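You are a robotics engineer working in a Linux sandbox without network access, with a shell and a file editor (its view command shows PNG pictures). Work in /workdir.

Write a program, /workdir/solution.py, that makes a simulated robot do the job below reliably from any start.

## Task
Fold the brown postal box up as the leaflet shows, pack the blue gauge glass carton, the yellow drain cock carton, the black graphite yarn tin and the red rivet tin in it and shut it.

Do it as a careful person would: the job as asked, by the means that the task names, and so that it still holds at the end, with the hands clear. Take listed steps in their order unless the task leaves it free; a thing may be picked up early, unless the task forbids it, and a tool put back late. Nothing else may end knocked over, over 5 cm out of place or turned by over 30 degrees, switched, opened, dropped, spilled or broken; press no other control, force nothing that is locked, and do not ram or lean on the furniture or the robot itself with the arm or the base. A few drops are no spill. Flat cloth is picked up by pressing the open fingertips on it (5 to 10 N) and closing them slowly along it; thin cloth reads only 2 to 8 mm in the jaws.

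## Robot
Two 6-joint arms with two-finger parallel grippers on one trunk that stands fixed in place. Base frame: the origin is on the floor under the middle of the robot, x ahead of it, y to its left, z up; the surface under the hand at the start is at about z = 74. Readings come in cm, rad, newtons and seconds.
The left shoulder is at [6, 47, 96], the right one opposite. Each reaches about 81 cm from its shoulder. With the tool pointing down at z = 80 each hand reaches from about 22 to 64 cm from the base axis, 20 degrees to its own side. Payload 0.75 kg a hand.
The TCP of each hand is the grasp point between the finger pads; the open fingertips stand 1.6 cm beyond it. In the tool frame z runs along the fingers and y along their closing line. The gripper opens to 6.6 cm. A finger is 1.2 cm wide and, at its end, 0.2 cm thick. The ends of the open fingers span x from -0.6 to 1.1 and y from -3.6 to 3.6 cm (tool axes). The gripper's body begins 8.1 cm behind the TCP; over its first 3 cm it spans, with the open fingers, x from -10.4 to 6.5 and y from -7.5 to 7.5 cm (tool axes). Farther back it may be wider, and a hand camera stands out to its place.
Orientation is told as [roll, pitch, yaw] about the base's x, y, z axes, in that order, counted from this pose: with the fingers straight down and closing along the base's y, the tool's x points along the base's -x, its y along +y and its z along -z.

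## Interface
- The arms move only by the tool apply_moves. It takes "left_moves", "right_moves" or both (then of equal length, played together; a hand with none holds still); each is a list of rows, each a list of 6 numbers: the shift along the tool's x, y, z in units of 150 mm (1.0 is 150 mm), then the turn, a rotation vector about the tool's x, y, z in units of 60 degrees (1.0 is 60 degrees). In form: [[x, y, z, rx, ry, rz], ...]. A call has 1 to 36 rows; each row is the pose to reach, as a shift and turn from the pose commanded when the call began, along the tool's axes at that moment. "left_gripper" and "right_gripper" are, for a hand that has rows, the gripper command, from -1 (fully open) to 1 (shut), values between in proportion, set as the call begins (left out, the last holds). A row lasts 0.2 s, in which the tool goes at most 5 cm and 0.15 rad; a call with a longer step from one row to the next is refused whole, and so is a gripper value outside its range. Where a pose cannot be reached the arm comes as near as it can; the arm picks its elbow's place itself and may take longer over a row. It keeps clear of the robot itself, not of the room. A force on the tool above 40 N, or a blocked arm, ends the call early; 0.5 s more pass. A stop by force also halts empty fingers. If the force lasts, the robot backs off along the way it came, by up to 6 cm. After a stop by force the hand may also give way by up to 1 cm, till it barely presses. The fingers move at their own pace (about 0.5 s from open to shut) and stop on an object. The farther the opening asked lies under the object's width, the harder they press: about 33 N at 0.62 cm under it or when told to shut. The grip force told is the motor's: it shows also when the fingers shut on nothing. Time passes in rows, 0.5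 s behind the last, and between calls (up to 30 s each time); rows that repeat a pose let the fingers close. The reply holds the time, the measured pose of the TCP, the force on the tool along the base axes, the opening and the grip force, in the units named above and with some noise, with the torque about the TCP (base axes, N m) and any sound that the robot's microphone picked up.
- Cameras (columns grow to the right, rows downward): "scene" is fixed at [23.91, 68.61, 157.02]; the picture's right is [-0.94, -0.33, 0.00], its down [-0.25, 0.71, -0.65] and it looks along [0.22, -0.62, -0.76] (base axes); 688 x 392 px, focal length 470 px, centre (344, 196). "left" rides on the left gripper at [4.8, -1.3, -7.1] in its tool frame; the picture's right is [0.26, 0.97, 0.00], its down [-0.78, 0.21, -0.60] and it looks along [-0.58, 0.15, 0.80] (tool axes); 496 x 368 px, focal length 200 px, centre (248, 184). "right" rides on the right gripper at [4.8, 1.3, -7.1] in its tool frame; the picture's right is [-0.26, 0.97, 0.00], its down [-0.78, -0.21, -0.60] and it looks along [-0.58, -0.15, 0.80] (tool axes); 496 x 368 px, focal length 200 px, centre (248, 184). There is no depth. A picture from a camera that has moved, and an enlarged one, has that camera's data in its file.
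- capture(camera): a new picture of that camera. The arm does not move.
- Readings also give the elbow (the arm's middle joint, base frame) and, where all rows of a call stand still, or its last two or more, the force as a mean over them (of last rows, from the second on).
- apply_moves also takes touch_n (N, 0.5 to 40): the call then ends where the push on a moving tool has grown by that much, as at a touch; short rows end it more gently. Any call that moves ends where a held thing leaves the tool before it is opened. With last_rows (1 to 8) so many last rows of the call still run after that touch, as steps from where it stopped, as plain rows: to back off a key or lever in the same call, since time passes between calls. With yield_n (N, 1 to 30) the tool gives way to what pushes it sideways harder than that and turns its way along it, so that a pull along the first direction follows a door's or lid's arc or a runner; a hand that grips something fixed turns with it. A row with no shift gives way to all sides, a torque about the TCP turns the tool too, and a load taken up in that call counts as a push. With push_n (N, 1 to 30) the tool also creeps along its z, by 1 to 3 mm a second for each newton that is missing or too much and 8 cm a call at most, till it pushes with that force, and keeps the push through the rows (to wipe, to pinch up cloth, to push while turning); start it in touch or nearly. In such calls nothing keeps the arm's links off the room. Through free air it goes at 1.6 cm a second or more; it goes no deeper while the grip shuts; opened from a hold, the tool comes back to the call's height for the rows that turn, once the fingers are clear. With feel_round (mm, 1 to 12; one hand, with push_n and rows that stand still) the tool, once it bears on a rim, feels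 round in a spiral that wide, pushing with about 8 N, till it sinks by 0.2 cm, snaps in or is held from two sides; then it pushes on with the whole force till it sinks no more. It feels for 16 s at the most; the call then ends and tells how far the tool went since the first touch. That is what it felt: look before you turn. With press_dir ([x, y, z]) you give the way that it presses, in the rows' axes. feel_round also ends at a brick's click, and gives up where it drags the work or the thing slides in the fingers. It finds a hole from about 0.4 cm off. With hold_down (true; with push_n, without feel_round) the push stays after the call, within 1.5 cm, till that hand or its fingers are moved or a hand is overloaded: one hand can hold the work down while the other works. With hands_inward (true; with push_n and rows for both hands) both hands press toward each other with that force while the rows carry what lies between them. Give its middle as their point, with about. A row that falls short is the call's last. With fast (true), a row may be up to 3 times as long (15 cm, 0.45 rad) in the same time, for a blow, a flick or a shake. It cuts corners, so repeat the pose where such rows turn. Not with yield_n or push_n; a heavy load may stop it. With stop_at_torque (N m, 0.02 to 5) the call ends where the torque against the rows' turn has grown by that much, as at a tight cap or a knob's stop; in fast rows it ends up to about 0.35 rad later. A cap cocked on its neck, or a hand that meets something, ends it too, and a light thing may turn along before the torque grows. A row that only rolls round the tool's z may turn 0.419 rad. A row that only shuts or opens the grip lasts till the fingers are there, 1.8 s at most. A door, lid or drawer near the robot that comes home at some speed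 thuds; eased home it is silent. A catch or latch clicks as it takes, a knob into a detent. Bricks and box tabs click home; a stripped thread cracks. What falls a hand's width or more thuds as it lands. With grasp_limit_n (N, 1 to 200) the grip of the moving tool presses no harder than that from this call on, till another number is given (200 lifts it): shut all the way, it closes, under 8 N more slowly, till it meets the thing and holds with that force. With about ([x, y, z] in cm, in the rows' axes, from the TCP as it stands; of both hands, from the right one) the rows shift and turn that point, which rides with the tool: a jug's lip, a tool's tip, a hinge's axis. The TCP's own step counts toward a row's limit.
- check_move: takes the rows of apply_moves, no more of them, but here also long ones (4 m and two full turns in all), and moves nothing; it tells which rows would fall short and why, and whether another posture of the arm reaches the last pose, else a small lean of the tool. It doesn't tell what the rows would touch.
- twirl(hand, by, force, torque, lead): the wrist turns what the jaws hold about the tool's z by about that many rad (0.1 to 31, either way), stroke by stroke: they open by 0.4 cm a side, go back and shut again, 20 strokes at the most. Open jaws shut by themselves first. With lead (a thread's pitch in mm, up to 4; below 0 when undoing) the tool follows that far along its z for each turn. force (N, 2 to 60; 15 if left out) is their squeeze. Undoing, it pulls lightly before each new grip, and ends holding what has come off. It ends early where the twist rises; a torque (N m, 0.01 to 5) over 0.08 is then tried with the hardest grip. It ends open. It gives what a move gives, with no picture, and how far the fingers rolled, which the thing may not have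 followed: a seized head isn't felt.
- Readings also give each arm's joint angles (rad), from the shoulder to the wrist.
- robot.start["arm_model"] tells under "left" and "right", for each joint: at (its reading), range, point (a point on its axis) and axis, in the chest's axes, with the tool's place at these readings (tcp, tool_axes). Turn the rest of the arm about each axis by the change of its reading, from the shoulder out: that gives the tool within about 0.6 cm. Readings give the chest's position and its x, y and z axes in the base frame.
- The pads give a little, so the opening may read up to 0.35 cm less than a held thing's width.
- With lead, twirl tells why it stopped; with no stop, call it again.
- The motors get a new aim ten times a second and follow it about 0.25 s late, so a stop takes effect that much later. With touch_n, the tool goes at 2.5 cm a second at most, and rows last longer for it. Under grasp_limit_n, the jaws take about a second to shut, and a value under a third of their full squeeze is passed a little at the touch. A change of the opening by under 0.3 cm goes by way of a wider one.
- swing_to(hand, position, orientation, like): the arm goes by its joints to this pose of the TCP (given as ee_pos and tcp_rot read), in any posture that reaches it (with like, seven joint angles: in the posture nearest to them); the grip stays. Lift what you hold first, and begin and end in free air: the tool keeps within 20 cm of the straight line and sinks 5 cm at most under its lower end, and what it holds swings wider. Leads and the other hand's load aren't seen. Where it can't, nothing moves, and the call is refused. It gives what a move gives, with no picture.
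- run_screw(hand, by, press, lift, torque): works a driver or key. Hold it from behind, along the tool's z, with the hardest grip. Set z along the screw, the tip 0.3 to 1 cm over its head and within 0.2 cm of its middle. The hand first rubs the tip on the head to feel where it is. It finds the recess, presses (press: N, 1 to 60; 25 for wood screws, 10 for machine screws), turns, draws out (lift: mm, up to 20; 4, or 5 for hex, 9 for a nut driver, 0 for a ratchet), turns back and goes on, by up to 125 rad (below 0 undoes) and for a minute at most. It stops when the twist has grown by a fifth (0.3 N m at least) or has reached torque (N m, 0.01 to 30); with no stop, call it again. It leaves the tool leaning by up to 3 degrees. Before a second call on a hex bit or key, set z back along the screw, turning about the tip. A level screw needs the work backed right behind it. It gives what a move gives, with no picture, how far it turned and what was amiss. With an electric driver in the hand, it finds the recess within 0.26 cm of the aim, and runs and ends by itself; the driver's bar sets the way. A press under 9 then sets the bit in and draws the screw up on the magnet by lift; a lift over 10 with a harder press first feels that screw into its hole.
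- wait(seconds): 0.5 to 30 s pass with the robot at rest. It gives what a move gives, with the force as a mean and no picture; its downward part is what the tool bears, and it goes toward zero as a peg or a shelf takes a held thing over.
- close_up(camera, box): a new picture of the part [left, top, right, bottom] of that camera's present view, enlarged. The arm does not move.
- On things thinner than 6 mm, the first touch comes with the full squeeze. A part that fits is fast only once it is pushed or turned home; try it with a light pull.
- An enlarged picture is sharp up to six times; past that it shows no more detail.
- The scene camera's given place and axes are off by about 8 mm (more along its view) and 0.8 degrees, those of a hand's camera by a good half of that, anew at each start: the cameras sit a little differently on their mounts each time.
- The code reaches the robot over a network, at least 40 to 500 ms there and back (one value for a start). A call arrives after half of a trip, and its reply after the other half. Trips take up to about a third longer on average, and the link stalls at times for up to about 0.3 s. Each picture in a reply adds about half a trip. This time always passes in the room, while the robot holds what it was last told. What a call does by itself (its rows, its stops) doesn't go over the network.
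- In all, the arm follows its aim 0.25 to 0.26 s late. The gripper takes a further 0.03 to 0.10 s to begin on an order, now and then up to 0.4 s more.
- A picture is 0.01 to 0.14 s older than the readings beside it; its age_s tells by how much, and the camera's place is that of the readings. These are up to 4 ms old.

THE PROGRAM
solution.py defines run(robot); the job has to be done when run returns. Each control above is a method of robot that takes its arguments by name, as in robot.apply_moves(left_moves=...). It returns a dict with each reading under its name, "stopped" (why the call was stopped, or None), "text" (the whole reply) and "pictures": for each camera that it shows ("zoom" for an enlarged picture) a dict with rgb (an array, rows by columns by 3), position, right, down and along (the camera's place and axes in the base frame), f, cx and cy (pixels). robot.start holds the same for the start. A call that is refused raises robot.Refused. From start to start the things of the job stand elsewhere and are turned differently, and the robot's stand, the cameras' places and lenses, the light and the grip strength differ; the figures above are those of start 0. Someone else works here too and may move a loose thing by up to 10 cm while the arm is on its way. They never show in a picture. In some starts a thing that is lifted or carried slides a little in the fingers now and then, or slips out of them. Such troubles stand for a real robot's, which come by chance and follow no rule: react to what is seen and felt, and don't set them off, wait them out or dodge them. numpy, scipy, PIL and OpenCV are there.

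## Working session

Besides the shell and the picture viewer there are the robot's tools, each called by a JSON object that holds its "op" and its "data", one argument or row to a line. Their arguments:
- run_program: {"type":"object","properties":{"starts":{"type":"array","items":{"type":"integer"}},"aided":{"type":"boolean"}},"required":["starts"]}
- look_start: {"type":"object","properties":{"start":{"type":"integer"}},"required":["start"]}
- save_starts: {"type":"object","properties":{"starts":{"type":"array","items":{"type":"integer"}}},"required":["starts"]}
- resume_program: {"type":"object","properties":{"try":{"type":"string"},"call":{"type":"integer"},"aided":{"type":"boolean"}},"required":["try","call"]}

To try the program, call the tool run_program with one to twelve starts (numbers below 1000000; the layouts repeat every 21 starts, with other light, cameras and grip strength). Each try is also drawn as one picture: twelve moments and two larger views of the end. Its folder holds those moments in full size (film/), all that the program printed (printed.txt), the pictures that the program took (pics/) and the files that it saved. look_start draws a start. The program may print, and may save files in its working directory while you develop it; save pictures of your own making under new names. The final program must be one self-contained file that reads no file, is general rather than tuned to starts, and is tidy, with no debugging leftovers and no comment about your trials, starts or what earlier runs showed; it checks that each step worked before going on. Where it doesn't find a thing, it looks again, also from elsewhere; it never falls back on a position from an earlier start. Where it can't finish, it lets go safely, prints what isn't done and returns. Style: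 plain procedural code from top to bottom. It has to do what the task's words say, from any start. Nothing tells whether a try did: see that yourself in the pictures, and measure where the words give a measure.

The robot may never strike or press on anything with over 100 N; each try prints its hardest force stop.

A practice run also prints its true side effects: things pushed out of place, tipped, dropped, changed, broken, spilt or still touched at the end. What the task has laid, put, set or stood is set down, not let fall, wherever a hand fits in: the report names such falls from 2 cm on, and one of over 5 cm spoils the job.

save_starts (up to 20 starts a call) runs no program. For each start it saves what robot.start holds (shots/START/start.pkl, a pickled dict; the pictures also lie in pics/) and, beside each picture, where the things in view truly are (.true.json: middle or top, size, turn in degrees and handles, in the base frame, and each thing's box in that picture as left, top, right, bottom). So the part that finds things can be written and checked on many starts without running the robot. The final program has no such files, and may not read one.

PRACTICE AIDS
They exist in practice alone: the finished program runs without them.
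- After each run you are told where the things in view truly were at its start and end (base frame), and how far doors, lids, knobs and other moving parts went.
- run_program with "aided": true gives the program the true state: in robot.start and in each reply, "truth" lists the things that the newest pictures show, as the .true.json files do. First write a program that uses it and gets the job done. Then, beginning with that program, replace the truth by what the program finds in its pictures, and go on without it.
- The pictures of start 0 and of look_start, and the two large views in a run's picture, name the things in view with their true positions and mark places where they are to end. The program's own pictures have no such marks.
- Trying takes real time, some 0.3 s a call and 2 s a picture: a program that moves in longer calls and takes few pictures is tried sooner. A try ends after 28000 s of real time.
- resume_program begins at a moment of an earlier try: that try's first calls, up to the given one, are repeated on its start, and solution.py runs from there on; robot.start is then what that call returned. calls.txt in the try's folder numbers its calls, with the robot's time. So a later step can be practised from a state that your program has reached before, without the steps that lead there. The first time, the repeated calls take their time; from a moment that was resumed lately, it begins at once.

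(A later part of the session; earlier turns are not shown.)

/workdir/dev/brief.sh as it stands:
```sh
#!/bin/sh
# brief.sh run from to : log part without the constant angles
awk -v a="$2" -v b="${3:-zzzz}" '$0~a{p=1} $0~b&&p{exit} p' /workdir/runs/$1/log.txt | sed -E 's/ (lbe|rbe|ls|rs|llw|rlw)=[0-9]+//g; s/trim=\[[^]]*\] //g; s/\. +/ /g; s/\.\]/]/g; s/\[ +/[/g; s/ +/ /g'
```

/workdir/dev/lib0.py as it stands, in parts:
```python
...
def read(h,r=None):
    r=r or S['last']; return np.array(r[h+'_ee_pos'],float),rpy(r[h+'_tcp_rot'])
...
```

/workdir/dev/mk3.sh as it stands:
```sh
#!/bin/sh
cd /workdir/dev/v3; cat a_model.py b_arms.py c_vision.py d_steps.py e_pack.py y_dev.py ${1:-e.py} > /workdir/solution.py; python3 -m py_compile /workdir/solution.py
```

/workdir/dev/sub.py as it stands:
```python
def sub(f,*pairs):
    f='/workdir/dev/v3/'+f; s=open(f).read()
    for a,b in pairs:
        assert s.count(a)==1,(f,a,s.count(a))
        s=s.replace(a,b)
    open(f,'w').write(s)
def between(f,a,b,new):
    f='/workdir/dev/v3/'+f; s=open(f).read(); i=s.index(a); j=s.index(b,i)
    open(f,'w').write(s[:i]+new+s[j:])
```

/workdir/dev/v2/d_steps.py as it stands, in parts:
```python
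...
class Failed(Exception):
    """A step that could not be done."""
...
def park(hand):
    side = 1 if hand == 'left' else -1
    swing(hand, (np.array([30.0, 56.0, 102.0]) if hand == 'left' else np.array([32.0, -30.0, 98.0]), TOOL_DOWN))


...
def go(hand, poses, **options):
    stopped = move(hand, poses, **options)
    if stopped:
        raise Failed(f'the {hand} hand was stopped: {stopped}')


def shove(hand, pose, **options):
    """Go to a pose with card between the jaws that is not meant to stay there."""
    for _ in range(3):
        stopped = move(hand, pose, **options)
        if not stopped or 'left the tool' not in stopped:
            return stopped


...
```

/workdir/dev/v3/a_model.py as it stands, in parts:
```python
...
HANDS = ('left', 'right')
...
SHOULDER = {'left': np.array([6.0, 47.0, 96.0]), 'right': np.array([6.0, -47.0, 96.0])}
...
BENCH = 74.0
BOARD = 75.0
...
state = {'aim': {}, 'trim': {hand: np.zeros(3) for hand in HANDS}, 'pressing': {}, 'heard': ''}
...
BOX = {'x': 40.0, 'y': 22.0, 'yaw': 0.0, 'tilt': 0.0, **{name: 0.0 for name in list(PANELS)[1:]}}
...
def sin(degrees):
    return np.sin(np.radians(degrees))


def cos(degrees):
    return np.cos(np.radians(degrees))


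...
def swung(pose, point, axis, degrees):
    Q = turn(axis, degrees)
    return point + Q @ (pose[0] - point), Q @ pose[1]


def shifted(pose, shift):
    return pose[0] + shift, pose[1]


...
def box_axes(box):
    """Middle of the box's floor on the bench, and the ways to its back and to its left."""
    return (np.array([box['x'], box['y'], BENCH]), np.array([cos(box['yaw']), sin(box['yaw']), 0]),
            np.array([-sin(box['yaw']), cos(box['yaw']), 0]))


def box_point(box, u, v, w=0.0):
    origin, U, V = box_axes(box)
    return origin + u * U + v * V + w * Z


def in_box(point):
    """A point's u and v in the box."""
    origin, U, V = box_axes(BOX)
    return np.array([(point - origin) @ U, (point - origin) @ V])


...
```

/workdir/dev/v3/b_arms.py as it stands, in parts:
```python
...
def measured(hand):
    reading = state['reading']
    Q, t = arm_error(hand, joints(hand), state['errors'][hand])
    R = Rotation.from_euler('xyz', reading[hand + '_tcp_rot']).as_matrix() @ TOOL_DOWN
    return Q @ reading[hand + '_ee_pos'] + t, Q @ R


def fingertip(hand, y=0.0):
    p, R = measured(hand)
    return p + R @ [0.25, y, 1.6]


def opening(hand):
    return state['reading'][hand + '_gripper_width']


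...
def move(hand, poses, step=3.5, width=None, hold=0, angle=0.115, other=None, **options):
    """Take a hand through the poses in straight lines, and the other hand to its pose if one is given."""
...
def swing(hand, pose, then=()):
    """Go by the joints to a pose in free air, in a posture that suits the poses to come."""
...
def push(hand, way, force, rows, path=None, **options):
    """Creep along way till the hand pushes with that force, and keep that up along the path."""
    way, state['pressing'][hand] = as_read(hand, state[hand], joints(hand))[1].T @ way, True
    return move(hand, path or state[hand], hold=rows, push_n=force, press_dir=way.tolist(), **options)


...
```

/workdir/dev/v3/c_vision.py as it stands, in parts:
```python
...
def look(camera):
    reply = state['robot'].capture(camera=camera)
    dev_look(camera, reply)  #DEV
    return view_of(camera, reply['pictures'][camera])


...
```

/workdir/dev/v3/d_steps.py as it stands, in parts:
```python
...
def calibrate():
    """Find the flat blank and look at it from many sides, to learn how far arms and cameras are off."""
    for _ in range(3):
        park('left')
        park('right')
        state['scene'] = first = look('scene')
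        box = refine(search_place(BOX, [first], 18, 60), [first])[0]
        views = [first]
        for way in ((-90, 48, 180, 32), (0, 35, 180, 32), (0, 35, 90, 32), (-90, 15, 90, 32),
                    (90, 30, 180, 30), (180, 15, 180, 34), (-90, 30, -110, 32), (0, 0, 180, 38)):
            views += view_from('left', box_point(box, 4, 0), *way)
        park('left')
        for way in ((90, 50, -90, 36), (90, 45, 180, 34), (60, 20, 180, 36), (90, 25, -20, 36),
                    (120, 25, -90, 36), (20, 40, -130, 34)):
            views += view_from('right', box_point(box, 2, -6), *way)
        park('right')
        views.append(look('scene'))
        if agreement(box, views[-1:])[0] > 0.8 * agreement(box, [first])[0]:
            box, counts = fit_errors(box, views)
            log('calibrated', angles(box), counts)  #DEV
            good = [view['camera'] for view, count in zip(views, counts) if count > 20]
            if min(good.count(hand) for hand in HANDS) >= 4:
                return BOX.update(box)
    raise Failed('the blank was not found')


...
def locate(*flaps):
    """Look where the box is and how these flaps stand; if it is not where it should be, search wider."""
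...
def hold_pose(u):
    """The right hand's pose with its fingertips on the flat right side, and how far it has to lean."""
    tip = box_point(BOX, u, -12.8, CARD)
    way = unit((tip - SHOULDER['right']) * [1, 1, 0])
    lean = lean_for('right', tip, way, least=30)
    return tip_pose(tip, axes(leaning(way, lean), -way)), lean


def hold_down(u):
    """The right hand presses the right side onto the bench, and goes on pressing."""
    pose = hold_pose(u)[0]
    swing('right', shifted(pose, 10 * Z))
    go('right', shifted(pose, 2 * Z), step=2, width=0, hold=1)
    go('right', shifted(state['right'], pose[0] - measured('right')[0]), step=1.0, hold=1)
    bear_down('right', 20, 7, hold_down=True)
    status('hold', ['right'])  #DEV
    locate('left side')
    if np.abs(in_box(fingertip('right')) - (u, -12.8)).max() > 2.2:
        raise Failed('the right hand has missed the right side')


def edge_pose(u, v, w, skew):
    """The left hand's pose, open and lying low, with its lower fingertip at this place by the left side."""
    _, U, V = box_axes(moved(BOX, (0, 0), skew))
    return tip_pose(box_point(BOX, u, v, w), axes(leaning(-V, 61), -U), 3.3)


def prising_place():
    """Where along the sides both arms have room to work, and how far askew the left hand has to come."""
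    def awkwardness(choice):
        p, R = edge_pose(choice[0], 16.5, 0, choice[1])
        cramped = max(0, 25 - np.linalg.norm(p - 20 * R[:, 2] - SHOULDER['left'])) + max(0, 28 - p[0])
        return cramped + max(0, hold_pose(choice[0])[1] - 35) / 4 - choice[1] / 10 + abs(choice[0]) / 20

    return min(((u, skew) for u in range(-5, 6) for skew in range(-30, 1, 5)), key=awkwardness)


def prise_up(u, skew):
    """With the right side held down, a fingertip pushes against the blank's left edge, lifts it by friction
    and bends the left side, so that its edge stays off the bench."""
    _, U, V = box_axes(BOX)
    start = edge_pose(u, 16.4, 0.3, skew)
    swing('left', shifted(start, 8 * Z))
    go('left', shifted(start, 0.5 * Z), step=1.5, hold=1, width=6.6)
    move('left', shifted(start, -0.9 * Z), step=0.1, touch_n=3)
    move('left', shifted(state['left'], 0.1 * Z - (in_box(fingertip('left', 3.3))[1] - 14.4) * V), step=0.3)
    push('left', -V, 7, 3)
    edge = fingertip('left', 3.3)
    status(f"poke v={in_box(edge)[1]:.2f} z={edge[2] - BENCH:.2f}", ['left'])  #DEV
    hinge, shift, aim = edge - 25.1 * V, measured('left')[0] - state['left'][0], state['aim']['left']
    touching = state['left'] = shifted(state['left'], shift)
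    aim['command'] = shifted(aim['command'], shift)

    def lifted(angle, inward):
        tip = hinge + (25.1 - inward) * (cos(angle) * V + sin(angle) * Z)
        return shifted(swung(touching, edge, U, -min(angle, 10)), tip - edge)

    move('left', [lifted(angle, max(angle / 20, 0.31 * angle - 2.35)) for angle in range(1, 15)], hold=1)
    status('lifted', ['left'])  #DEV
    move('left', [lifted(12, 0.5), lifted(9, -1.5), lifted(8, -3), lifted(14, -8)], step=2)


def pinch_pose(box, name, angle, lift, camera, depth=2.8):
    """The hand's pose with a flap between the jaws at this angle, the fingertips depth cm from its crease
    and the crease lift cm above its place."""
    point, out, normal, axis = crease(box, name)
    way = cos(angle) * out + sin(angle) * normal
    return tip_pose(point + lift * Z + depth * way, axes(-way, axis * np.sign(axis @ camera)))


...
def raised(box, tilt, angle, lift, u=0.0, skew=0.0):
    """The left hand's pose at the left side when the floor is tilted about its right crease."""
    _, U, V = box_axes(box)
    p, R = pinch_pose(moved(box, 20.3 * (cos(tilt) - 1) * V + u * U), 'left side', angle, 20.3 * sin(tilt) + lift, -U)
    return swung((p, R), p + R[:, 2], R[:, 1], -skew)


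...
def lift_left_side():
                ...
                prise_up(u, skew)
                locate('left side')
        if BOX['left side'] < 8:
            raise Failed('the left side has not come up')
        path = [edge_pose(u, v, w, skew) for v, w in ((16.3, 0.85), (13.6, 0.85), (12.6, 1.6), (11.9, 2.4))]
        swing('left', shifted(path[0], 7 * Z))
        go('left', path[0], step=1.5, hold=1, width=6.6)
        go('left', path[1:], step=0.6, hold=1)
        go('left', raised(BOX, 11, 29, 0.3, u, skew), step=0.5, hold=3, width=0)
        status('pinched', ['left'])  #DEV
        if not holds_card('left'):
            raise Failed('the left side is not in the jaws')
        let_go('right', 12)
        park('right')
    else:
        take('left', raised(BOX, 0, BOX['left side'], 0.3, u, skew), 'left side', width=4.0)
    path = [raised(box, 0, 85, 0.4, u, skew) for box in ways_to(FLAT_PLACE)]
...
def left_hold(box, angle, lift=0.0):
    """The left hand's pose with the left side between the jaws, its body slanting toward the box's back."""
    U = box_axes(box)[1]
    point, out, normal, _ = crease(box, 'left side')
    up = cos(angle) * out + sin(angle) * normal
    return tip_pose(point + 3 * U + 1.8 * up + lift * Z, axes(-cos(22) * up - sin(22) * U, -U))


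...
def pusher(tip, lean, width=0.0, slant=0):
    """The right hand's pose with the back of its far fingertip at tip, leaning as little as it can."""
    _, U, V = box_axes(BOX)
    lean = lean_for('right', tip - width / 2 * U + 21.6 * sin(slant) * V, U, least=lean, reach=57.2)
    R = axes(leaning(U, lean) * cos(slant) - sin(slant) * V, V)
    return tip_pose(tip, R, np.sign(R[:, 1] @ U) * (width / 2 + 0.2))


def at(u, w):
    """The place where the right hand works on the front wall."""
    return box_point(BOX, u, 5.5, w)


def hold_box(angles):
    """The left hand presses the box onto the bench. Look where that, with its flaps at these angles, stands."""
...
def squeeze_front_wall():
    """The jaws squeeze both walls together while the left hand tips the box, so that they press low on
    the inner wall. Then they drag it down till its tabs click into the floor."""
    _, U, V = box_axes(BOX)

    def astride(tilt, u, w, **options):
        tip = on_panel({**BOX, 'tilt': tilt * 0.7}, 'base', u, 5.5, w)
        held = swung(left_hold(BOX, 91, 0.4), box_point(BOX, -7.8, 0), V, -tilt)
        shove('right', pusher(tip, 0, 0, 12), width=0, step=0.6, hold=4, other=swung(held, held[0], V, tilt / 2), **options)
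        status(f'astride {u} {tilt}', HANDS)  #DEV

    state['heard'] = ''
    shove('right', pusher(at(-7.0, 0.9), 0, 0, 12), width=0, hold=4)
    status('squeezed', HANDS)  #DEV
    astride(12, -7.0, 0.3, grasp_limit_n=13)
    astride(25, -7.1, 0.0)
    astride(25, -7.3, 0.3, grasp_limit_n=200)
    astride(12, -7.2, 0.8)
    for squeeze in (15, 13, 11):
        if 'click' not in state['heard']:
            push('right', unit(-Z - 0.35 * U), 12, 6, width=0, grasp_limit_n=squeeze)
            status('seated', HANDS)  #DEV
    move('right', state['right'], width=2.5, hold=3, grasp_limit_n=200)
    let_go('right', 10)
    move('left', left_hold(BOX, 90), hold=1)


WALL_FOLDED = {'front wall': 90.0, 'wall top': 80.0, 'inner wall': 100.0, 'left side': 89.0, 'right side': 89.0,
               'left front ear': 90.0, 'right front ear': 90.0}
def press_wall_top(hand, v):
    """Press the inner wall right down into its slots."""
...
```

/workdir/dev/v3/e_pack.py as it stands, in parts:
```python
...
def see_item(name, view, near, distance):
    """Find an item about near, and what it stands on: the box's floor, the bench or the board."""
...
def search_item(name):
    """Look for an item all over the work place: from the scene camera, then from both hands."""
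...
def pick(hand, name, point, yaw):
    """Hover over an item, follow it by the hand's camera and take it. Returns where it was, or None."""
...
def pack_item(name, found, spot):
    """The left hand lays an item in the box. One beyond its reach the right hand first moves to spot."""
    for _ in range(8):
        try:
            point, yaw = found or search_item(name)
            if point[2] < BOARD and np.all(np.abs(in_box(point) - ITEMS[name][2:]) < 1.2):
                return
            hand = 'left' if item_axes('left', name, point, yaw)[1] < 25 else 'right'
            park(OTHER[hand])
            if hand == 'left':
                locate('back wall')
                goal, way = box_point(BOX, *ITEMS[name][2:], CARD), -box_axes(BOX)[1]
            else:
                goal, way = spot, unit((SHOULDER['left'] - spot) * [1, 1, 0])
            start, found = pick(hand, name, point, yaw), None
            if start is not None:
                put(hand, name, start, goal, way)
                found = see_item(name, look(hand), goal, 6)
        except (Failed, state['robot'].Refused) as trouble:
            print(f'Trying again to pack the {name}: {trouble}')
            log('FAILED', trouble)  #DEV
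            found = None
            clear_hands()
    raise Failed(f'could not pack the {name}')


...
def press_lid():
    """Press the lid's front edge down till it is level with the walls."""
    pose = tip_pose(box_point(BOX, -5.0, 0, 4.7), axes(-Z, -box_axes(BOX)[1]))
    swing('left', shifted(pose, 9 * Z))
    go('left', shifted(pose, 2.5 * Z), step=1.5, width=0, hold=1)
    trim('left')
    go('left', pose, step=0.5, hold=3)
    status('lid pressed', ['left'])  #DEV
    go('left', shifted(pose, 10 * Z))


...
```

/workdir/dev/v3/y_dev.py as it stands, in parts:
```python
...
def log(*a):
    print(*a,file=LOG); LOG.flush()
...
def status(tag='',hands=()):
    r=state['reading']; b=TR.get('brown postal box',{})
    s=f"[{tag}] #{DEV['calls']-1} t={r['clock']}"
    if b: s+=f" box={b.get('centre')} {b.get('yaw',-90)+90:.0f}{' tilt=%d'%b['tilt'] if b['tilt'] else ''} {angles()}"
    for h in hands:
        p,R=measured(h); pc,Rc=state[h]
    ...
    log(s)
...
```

```bash
cd /workdir; head -18 runs/091_start10/log.txt | cut -c1-150; grep -h "^\[poke\|prising" runs/090_start2/log.txt runs/087_start2/log.txt runs/082_start3/log.txt| cut -c1-30; sed -n 3,14p runs/091_start23/log.txt | cut -c1-150
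```

```text
calibrated 42.3 28.6 27.4  [171, 114, 109, 113, 95, 106, 104, 109, 115, 137, 113, 115, 140, 136, 131, 170]
--- lift the left side t=64.9
  prising -5 -15
[hold] #52 t=76.7 box=[42.6, 28.2, 74.2] 27  | r off=[0.2 0.7 0.4] F=[ 1.  2. 12.] w=0.01
   seen#18 42.3 28.7 27.3 244/2 err=-0.3,0.5,0.4 ls=2/0
[poke v=14.75 z=0.47] #61 t=93.1 box=[42.6, 28.2, 74.2] 27  | l off=[-0.2  0.3 -0.1] F=[-6.  9. -3.] w=6.58
[lifted] #62 t=96.8 box=[43.9, 26.7, 76.1] 25 tilt=11 ls=8 rs=11 bw=2 | l off=[ 0.5  0.8 -0.2] F=[-2. 15. -8.] w=6.59
   seen#20 43.5 27.4 25.4 246/2 err=-0.3,0.5,0.3 ls=2/0
[poke v=14.75 z=0.48] #72 t=116.6 box=[43.8, 26.9, 74.2] 25  | l off=[-0.   0.3 -0.1] F=[-4.  9. -4.] w=6.58
[lifted] #73 t=120.4 box=[45.0, 25.5, 76.2] 23 tilt=12 ls=8 rs=12 fw=2 bw=3 | l off=[0.7 0.9 0.1] F=[-2. 17. -7.] w=6.63
   seen#22 44.6 26.2 22.7 242/3 err=-0.3,0.5,0.0 ls=2/0
[poke v=14.78 z=0.47] #83 t=140.2 box=[45.0, 25.7, 74.2] 22  | l off=[-0.   0.4 -0.1] F=[-7.  7. -0.] w=6.55
[lifted] #84 t=143.9 box=[45.8, 25.1, 75.1] 20 tilt=5 ls=48 rs=6 | l off=[0.9 0.6 0.1] F=[-0.  7. -5.] w=6.61
   seen#24 45.5 25.6 20.2 220/2 err=-0.2,0.4,0.2 ls=18/20
[pinched] #93 t=163.7 box=[45.5, 25.6, 76.5] 19 tilt=13 ls=16 rs=13 fw=2 bw=3 | l off=[-0.  -0.9 -0.1] F=[  0. -11.  -2.] w=0.18
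  !! short right [-1.04 -1.44 -4.9 ] 1deg goal [43.48 13.82 87.55] #94
[carried] #97 t=173.7 box=[37.6, 30.5, 75.0] 0 tilt=4 ls=95 rs=2 | l off=[-0.1  0.  -0. ] F=[-7.  2.  4.] w=0.19
   seen#26 37.1 31.7 -0.2 188/3 err=-0.3,0.3,0.6 ls=48/47
  prising -5 0
[poke v=15.02 z=0.21] #61 t=84
  prising -5 0
[poke v=13.37 z=0.59] #61 t=83
[poke v=14.98 z=0.20] #72 t=10
  prising 0 0
[poke v=15.10 z=0.40] #61 t=10
  prising -5 0
[hold] #52 t=82.3 box=[43.7, 26.1, 74.2] 15  | r off=[ 0.2  0.5 -0.3] F=[ 2.  3. 12.] w=0.0
   seen#18 43.2 26.1 15.6 164/2 err=-0.6,-0.1,0.5 ls=0/0
[poke v=14.99 z=0.24] #61 t=99.9 box=[43.9, 26.2, 74.2] 15  | l off=[ 0.3  0.7 -0. ] F=[-0.  9. -6.] w=6.58
[lifted] #62 t=103.9 box=[44.6, 26.1, 74.2] 13 ls=15 | l off=[ 0.  -0.8  0.1] F=[  7.   2. -10.] w=6.58
   seen#20 44.0 26.0 13.0 157/4 err=-0.6,-0.1,0.2 ls=14/15
[poke v=13.28 z=0.37] #72 t=125.1 box=[44.6, 26.1, 74.2] 13 ls=15 | l off=[ 0.6 -1.   0.1] F=[  6.   3. -10.] w=6.61
[lifted] #73 t=129.0 box=[44.7, 25.8, 76.7] 13 tilt=15 ls=19 rs=14 | l off=[0.  0.3 0.1] F=[  6.   6. -11.] w=6.61
   seen#22 44.0 26.0 13.0 158/4 err=-0.7,-0.1,0.2 ls=16/17
[pinched] #82 t=148.9 box=[44.1, 26.2, 76.5] 14 tilt=13 ls=16 rs=13 | l off=[-0.2 -1.3 -0.3] F=[ 10. -11. -15.] w=0.19
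  !! short right [-0.99 -1.63 -4.92] 1deg goal [41.48 11.76 88.3 ] #83
[carried] #86 t=159.2 box=[37.5, 30.8, 75.4] 0 tilt=5 ls=94 rs=3 bw=-2 | l off=[-0.1  0.   0. ] F=[-8.  4.  3.] w=0.2
```

```bash
cd /workdir/dev; cat > /tmp/p.py <<'E'
exec(open('/workdir/dev/sub.py').read())
between('d_steps.py',"    state['heard'] = ''\n","    for squeeze in (15",'''    state['heard'] = ''
    for _ in range(4):
        shove('right', pusher(at(-7.0, 0.9), 0, 0, 12), width=0, hold=4)
        status('squeezed', HANDS)  #DEV
        if fingertip('right')[2] < BENCH + 2.3:
            astride(12, -7.0, 0.3, grasp_limit_n=13)
            astride(25, -7.1, 0.0)
            astride(25, -7.3, 0.3, grasp_limit_n=200)
            astride(12, -7.2, 0.8)
            if opening('right') < 1.1:
                break
        shove('right', pusher(at(-5.0, 1.0), 0, 3.4, 12), width=3.4, hold=3, other=left_hold(BOX, 91))
        status('reopened', HANDS)  #DEV
    else:
        raise Failed('the inner wall does not go down')
''')
between('d_steps.py',"def prising_place","def pinch_pose",'''def prising_place():
    """Where along the sides both arms have room to work, and how far askew the left hand has to come."""
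    def awkwardness(choice):
        u, skew = choice
        p, R = edge_pose(u, 16.5, 0, skew)
        cramped = max(0, 25 - np.linalg.norm(p - 20 * R[:, 2] - SHOULDER['left'])) + max(0, 28 - p[0])
        bent_back = max(0, -12 - BOX['yaw'] - skew) / 4
        return cramped + bent_back + max(0, hold_pose(u)[1] - 35) / 4 + abs(skew) / 10 + abs(u) / 20

    return min(((u, skew) for u in range(-5, 6) for skew in range(-30, 31, 5)), key=awkwardness)


def slide_to_edge(u, skew):
    """A fingertip of the left hand comes down on the bench and slides up to the blank's left edge."""
    V, start = box_axes(BOX)[2], edge_pose(u, 16.4, 0.3, skew)
    swing('left', shifted(start, 8 * Z))
    go('left', shifted(start, 0.5 * Z), step=1.5, hold=1, width=6.6)
    for _ in range(3):
        if fingertip('left', 3.3)[2] > BENCH + 0.28:
            move('left', shifted(start, -0.9 * Z), step=0.1, touch_n=3)
            log(f"  touch {fingertip('left', 3.3)[2] - BENCH:.2f}")  #DEV
    move('left', shifted(state['left'], 0.1 * Z - (in_box(fingertip('left', 3.3))[1] - 14.4) * V), step=0.3)


def prise_up(u, skew):
    """With the right side held down, a fingertip pushes against the blank's left edge, lifts it by friction
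    and buckles the left side, so that its edge stays off the bench."""
    _, U, V = box_axes(BOX)
    slide_to_edge(u, skew)
    push('left', -V, 7, 3)
    edge = fingertip('left', 3.3)
    status(f"poke v={in_box(edge)[1]:.2f} z={edge[2] - BENCH:.2f}", ['left'])  #DEV
    hinge, shift, aim = edge - 25.1 * V, measured('left')[0] - state['left'][0], state['aim']['left']
    touching = state['left'] = shifted(state['left'], shift)
    aim['command'] = shifted(aim['command'], shift)

    def lifted(angle, inward):
        tip = hinge + (25.1 - min(inward, in_box(edge)[1] - 11.5)) * (cos(angle) * V + sin(angle) * Z)
        return shifted(swung(touching, edge, U, -min(angle, 10)), tip - edge)

    move('left', [lifted(angle, max(angle / 20, 0.31 * angle - 2.35)) for angle in range(1, 19)], hold=1)
    status('lifted', ['left'])  #DEV
    move('left', [lifted(14, 0.5), lifted(9, -1.5), lifted(8, -3), lifted(14, -8)], step=2)


''')
between('d_steps.py',"        for _ in range(3):\n            if BOX['left side'] < 15","        go('left', raised(BOX, 11, 29",'''        for _ in range(3):
            if BOX['left side'] < 6:
                prise_up(u, skew)
                locate('left side')
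        if BOX['left side'] < 6:
            raise Failed('the left side has not come up')
        slide_to_edge(u, skew)
        V = box_axes(BOX)[2]
        path = [shifted(state['left'], up * Z - inward * V) for inward, up in ((0.8, 0.1), (1.8, 1.3), (2.5, 2.1))]
        go('left', path, step=0.6, hold=1)
''')
sub('d_steps.py',("""    pose = hold_pose(u)[0]
""","""    pose = hold_pose(u)[0]
    park('left')
"""))
sub('e_pack.py',("box_point(BOX, -5.0, 0, 4.7)","box_point(BOX, -5.0, 0, 4.95)"),
("""    for _ in range(8):
        try:
            point, yaw = found or search_item(name)
            if point[2] < BOARD and""","""    set_down = False
    for _ in range(8):
        try:
            point, yaw = found or search_item(name)
            if set_down and point[2] < BOARD and"""),
("""            start, found = pick(hand, name, point, yaw), None
""","""            found, set_down = None, False
            start = pick(hand, name, point, yaw)
"""),
("""                found = see_item(name, look(hand), goal, 6)
""","""                found, set_down = see_item(name, look(hand), goal, 6), True
"""))
E
python3 /tmp/p.py; cat > v3/e.py <<'E'
RESUME='/workdir/runs/091_start23'
def body(robot):
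    squeeze_front_wall()
    hold_box(WALL_FOLDED)
    press_wall_top('right', 5.5)
E
sh mk3.sh
```

```text
(no output)
```

{"op": "resume_program", "data": {
  "try": "091_start23",
  "call": 219,
  "aided": true
}}

```text
start 23: the program ran to its end; ended at 508 s after 22 calls; force stops 0; side effects: post box left side is still touched; picture: runs/092_start23/film.png
truly, at the start (base frame, cm): brown postal box middle [43.5, 25.7, 74.1], turned -75.0 degrees; blue gauge glass carton middle [44.3, -0.8, 76.0], turned -92.0 degrees; brown postal box inside top [43.7, 25.7, 74.3], turned -75.0 degrees; yellow drain cock carton middle [32.6, 0.0, 76.0], turned -92.0 degrees; black graphite yarn tin middle [44.0, -10.0, 75.9], turned -92.0 degrees; red rivet tin middle [32.3, -9.2, 75.9], turned -92.0 degrees; brown postal box left side middle [40.2, 37.8, 74.1], turned to 0.0 degrees (shut 90.0, open 0.0); order board middle [38.0, -4.4, 74.5], turned -92.0 degrees; brown postal box left back ear middle [49.9, 40.5, 74.1], turned to 0.0 degrees (shut 90.0, open 0.0); brown postal box back wall middle [53.3, 28.4, 74.1], turned to -0.0 degrees (shut 90.0, open 0.0); brown postal box front wall middle [33.8, 23.0, 74.1], turned to -0.0 degrees (shut 90.0, open 0.0); brown postal box left front ear middle [30.3, 35.1, 74.1], turned to -0.0 degrees (shut 90.0, open 0.0); brown postal box wall top middle [31.2, 22.3, 74.1], turned to -0.0 degrees (shut 90.0, open 0.0); brown postal box inner wall middle [28.6, 21.6, 74.1], turned to -0.0 degrees (shut 90.0, open 0.0); brown postal box right front ear middle [37.0, 10.9, 74.1], turned to -0.0 degrees (shut 90.0, open 0.0); brown postal box right side middle [46.9, 13.6, 74.1], turned to 0.0 degrees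 (shut 90.0, open 0.0)
truly, at the end (base frame, cm): brown postal box middle [37.6, 14.6, 74.1], turned -1.0 degrees; blue gauge glass carton middle [44.3, -0.8, 76.0], turned -92.0 degrees; brown postal box inside top [37.6, 14.8, 74.3], turned -1.0 degrees; yellow drain cock carton middle [32.6, 0.0, 76.0], turned -92.0 degrees; black graphite yarn tin middle [44.0, -10.0, 75.9], turned -92.0 degrees; red rivet tin middle [32.3, -9.2, 75.9], turned -92.0 degrees; brown postal box left side middle [27.5, 14.8, 76.6], turned to 90.2 degrees (shut 90.0, open 0.0); brown postal box left back ear middle [30.3, 22.0, 76.5], turned to 91.8 degrees (shut 90.0, open 0.0); brown postal box back wall middle [37.8, 24.7, 74.2], turned to 0.2 degrees (shut 90.0, open 0.0); brown postal box wall top middle [37.5, 7.2, 79.0], turned to 79.2 degrees (shut 90.0, open 0.0); brown postal box inner wall middle [37.5, 7.6, 76.7], turned to 99.8 degrees (shut 90.0, open 0.0); brown postal box front wall middle [37.5, 6.9, 76.6], turned to 89.5 degrees (shut 90.0, open 0.0); brown postal box left lid wing middle [26.5, 34.7, 74.2], turned to 0.2 degrees (shut 90.0, open 0.0); brown postal box right back ear middle [45.3, 21.7, 76.6], turned to 90.4 degrees (shut 90.0, open 0.0); brown postal box lid middle [38.0, 34.2, 74.2], turned to -0.1 degrees (shut 90.0, open 0.0); brown postal box right side middle [47.8, 14.4, 76.6], turned to 88.8 degrees (shut 90.0, open 0.0)
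truly, parts that move: brown postal box left side turns from 90 (shut) to 0 (open) degrees: 0 at the start, -0.1 to 141.2 on the way, 90.2 at the end; brown postal box left back ear turns from 90 (shut) to 0 (open) degrees: 0 at the start, -8.9 to 157.8 on the way, 91.8 at the end; brown postal box back wall turns from 90 (shut) to 0 (open) degrees: -0 at the start, -1.6 to 10.6 on the way, 0.2 at the end; brown postal box front wall turns from 90 (shut) to 0 (open) degrees: -0 at the start, -0 to 91.4 on the way, 89.5 at the end; brown postal box left front ear turns from 90 (shut) to 0 (open) degrees: -0 at the start, -8.9 to 158.2 on the way, 89.6 at the end; brown postal box wall top turns from 90 (shut) to 0 (open) degrees: -0 at the start, -0 to 97.7 on the way, 79.2 at the end; brown postal box inner wall turns from 90 (shut) to 0 (open) degrees: -0 at the start, -0 to 110.4 on the way, 99.8 at the end; brown postal box right front ear turns from 90 (shut) to 0 (open) degrees: -0 at the start, -8.3 to 158.4 on the way, 90.2 at the end
```

```bash
cd /workdir; sh dev/brief.sh 092_start23 "" | sed -E 's/\| l off[^|]*//' | grep -v short| cut -c1-170
```

```text
resumed 466.7 466.7
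[squeezed] #220 t=468.6 box=[38.8, 15.6, 74.1] 93 lfe=91 rfe=91 fw=90 wt=98 iw=59 | r off=[1 0.4 2.6] F=[-4 -14 21] w=1.43
[reopened] #221 t=470.2 box=[38.8, 15.6, 74.1] 93 lfe=90 rfe=90 fw=88 wt=96 iw=50 | r off=[0.1 0.5 0.9] F=[-1 -5 6] w=3.46
[squeezed] #222 t=472.1 box=[38.8, 15.6, 74.1] 93 lfe=90 rfe=90 fw=89 wt=94 iw=66 | r off=[0.1 0.5 0.7] F=[-3 -8 4] w=2.02
[astride -7.0 12] #223 t=474.7 box=[37.9, 16.2, 74.8] 94 tilt=5 lfe=90 rfe=90 fw=89 wt=93 iw=67 | r off=[-0.7 1.1 1.1] F=[-0 2 9] w=2.12
[astride -7.1 25] #224 t=477.4 box=[38.1, 16.0, 76.2] 94 tilt=15 lfe=91 rfe=91 fw=91 wt=87 iw=74 | r off=[-0.5 1 1.3] F=[4 11 12] w=2.39
[astride -7.3 25] #225 t=479.8 box=[38.2, 16.1, 76.1] 95 tilt=14 lfe=90 rfe=90 fw=90 wt=70 iw=110 bw=-2 | r off=[-0.2 0.6 1.1] F=[-5 -14 11] w=1.05
[astride -7.2 12] #226 t=482.5 box=[38.0, 15.9, 75.1] 94 tilt=7 lfe=90 rfe=90 fw=90 wt=70 iw=110 bw=-2 | r off=[-0.5 0.5 0.7] F=[-8 -17 5] w=0.84
[seated] #227 t=484.7 box=[38.1, 16.0, 75.2] 93 tilt=8 lfe=90 rfe=90 fw=90 wt=73 iw=107 bw=-2 | r off=[-0.5 0.6 0.4] F=[2 7 13] w=0.86
 text ['heard: click, click']
[seated] #228 t=487.0 box=[38.1, 16.1, 75.2] 94 tilt=8 lfe=90 rfe=90 fw=90 wt=80 iw=101 bw=-2 | r off=[-0.5 0.7 0.4] F=[1 6 15] w=0.87
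[held] #233 t=495.0 box=[37.6, 14.6, 74.1] 89 lfe=90 rfe=90 fw=90 wt=79 iw=100 | r off=[-0 0 0.1] F=[-6 -14 -1] w=2.46
 seen#46 36.9 14.6 88.9 0 err=-0.7,0.0,-0.0 
[pressed] #239 t=504.5 box=[37.6, 14.6, 74.1] 89 lfe=91 rfe=90 fw=91 wt=79 iw=100 | r off=[-0 -0.1 -0.2] F=[1 1 20] w=0.0
end 507.4 real=395
```

```bash
cd /workdir/dev; : > v3/e.py; sh mk3.sh; cat > sum.sh <<'E'
#!/bin/sh
# one-glance summary of the last N runs
cd /workdir; for d in $(ls -d runs/* | tail -${1:-1}); do echo "== $d $(grep -c '^---' $d/log.txt) steps; poke $(grep -c '^\[poke' $d/log.txt) reopen $(grep -c '^\[reopened' $d/log.txt) seated $(grep -c '^\[seated' $d/log.txt) $(tail -1 $d/log.txt)"
awk '/^---/{k=$0; sub(/ t=.*/,"",k); if(k==last) print "  again:",$0; last=k} /FAILED|STOP|no posture|!! IK/{print "  " last ": " substr($0,1,130)}' $d/log.txt | head -${2:-8}; done
E
```

```text
(no output)
```

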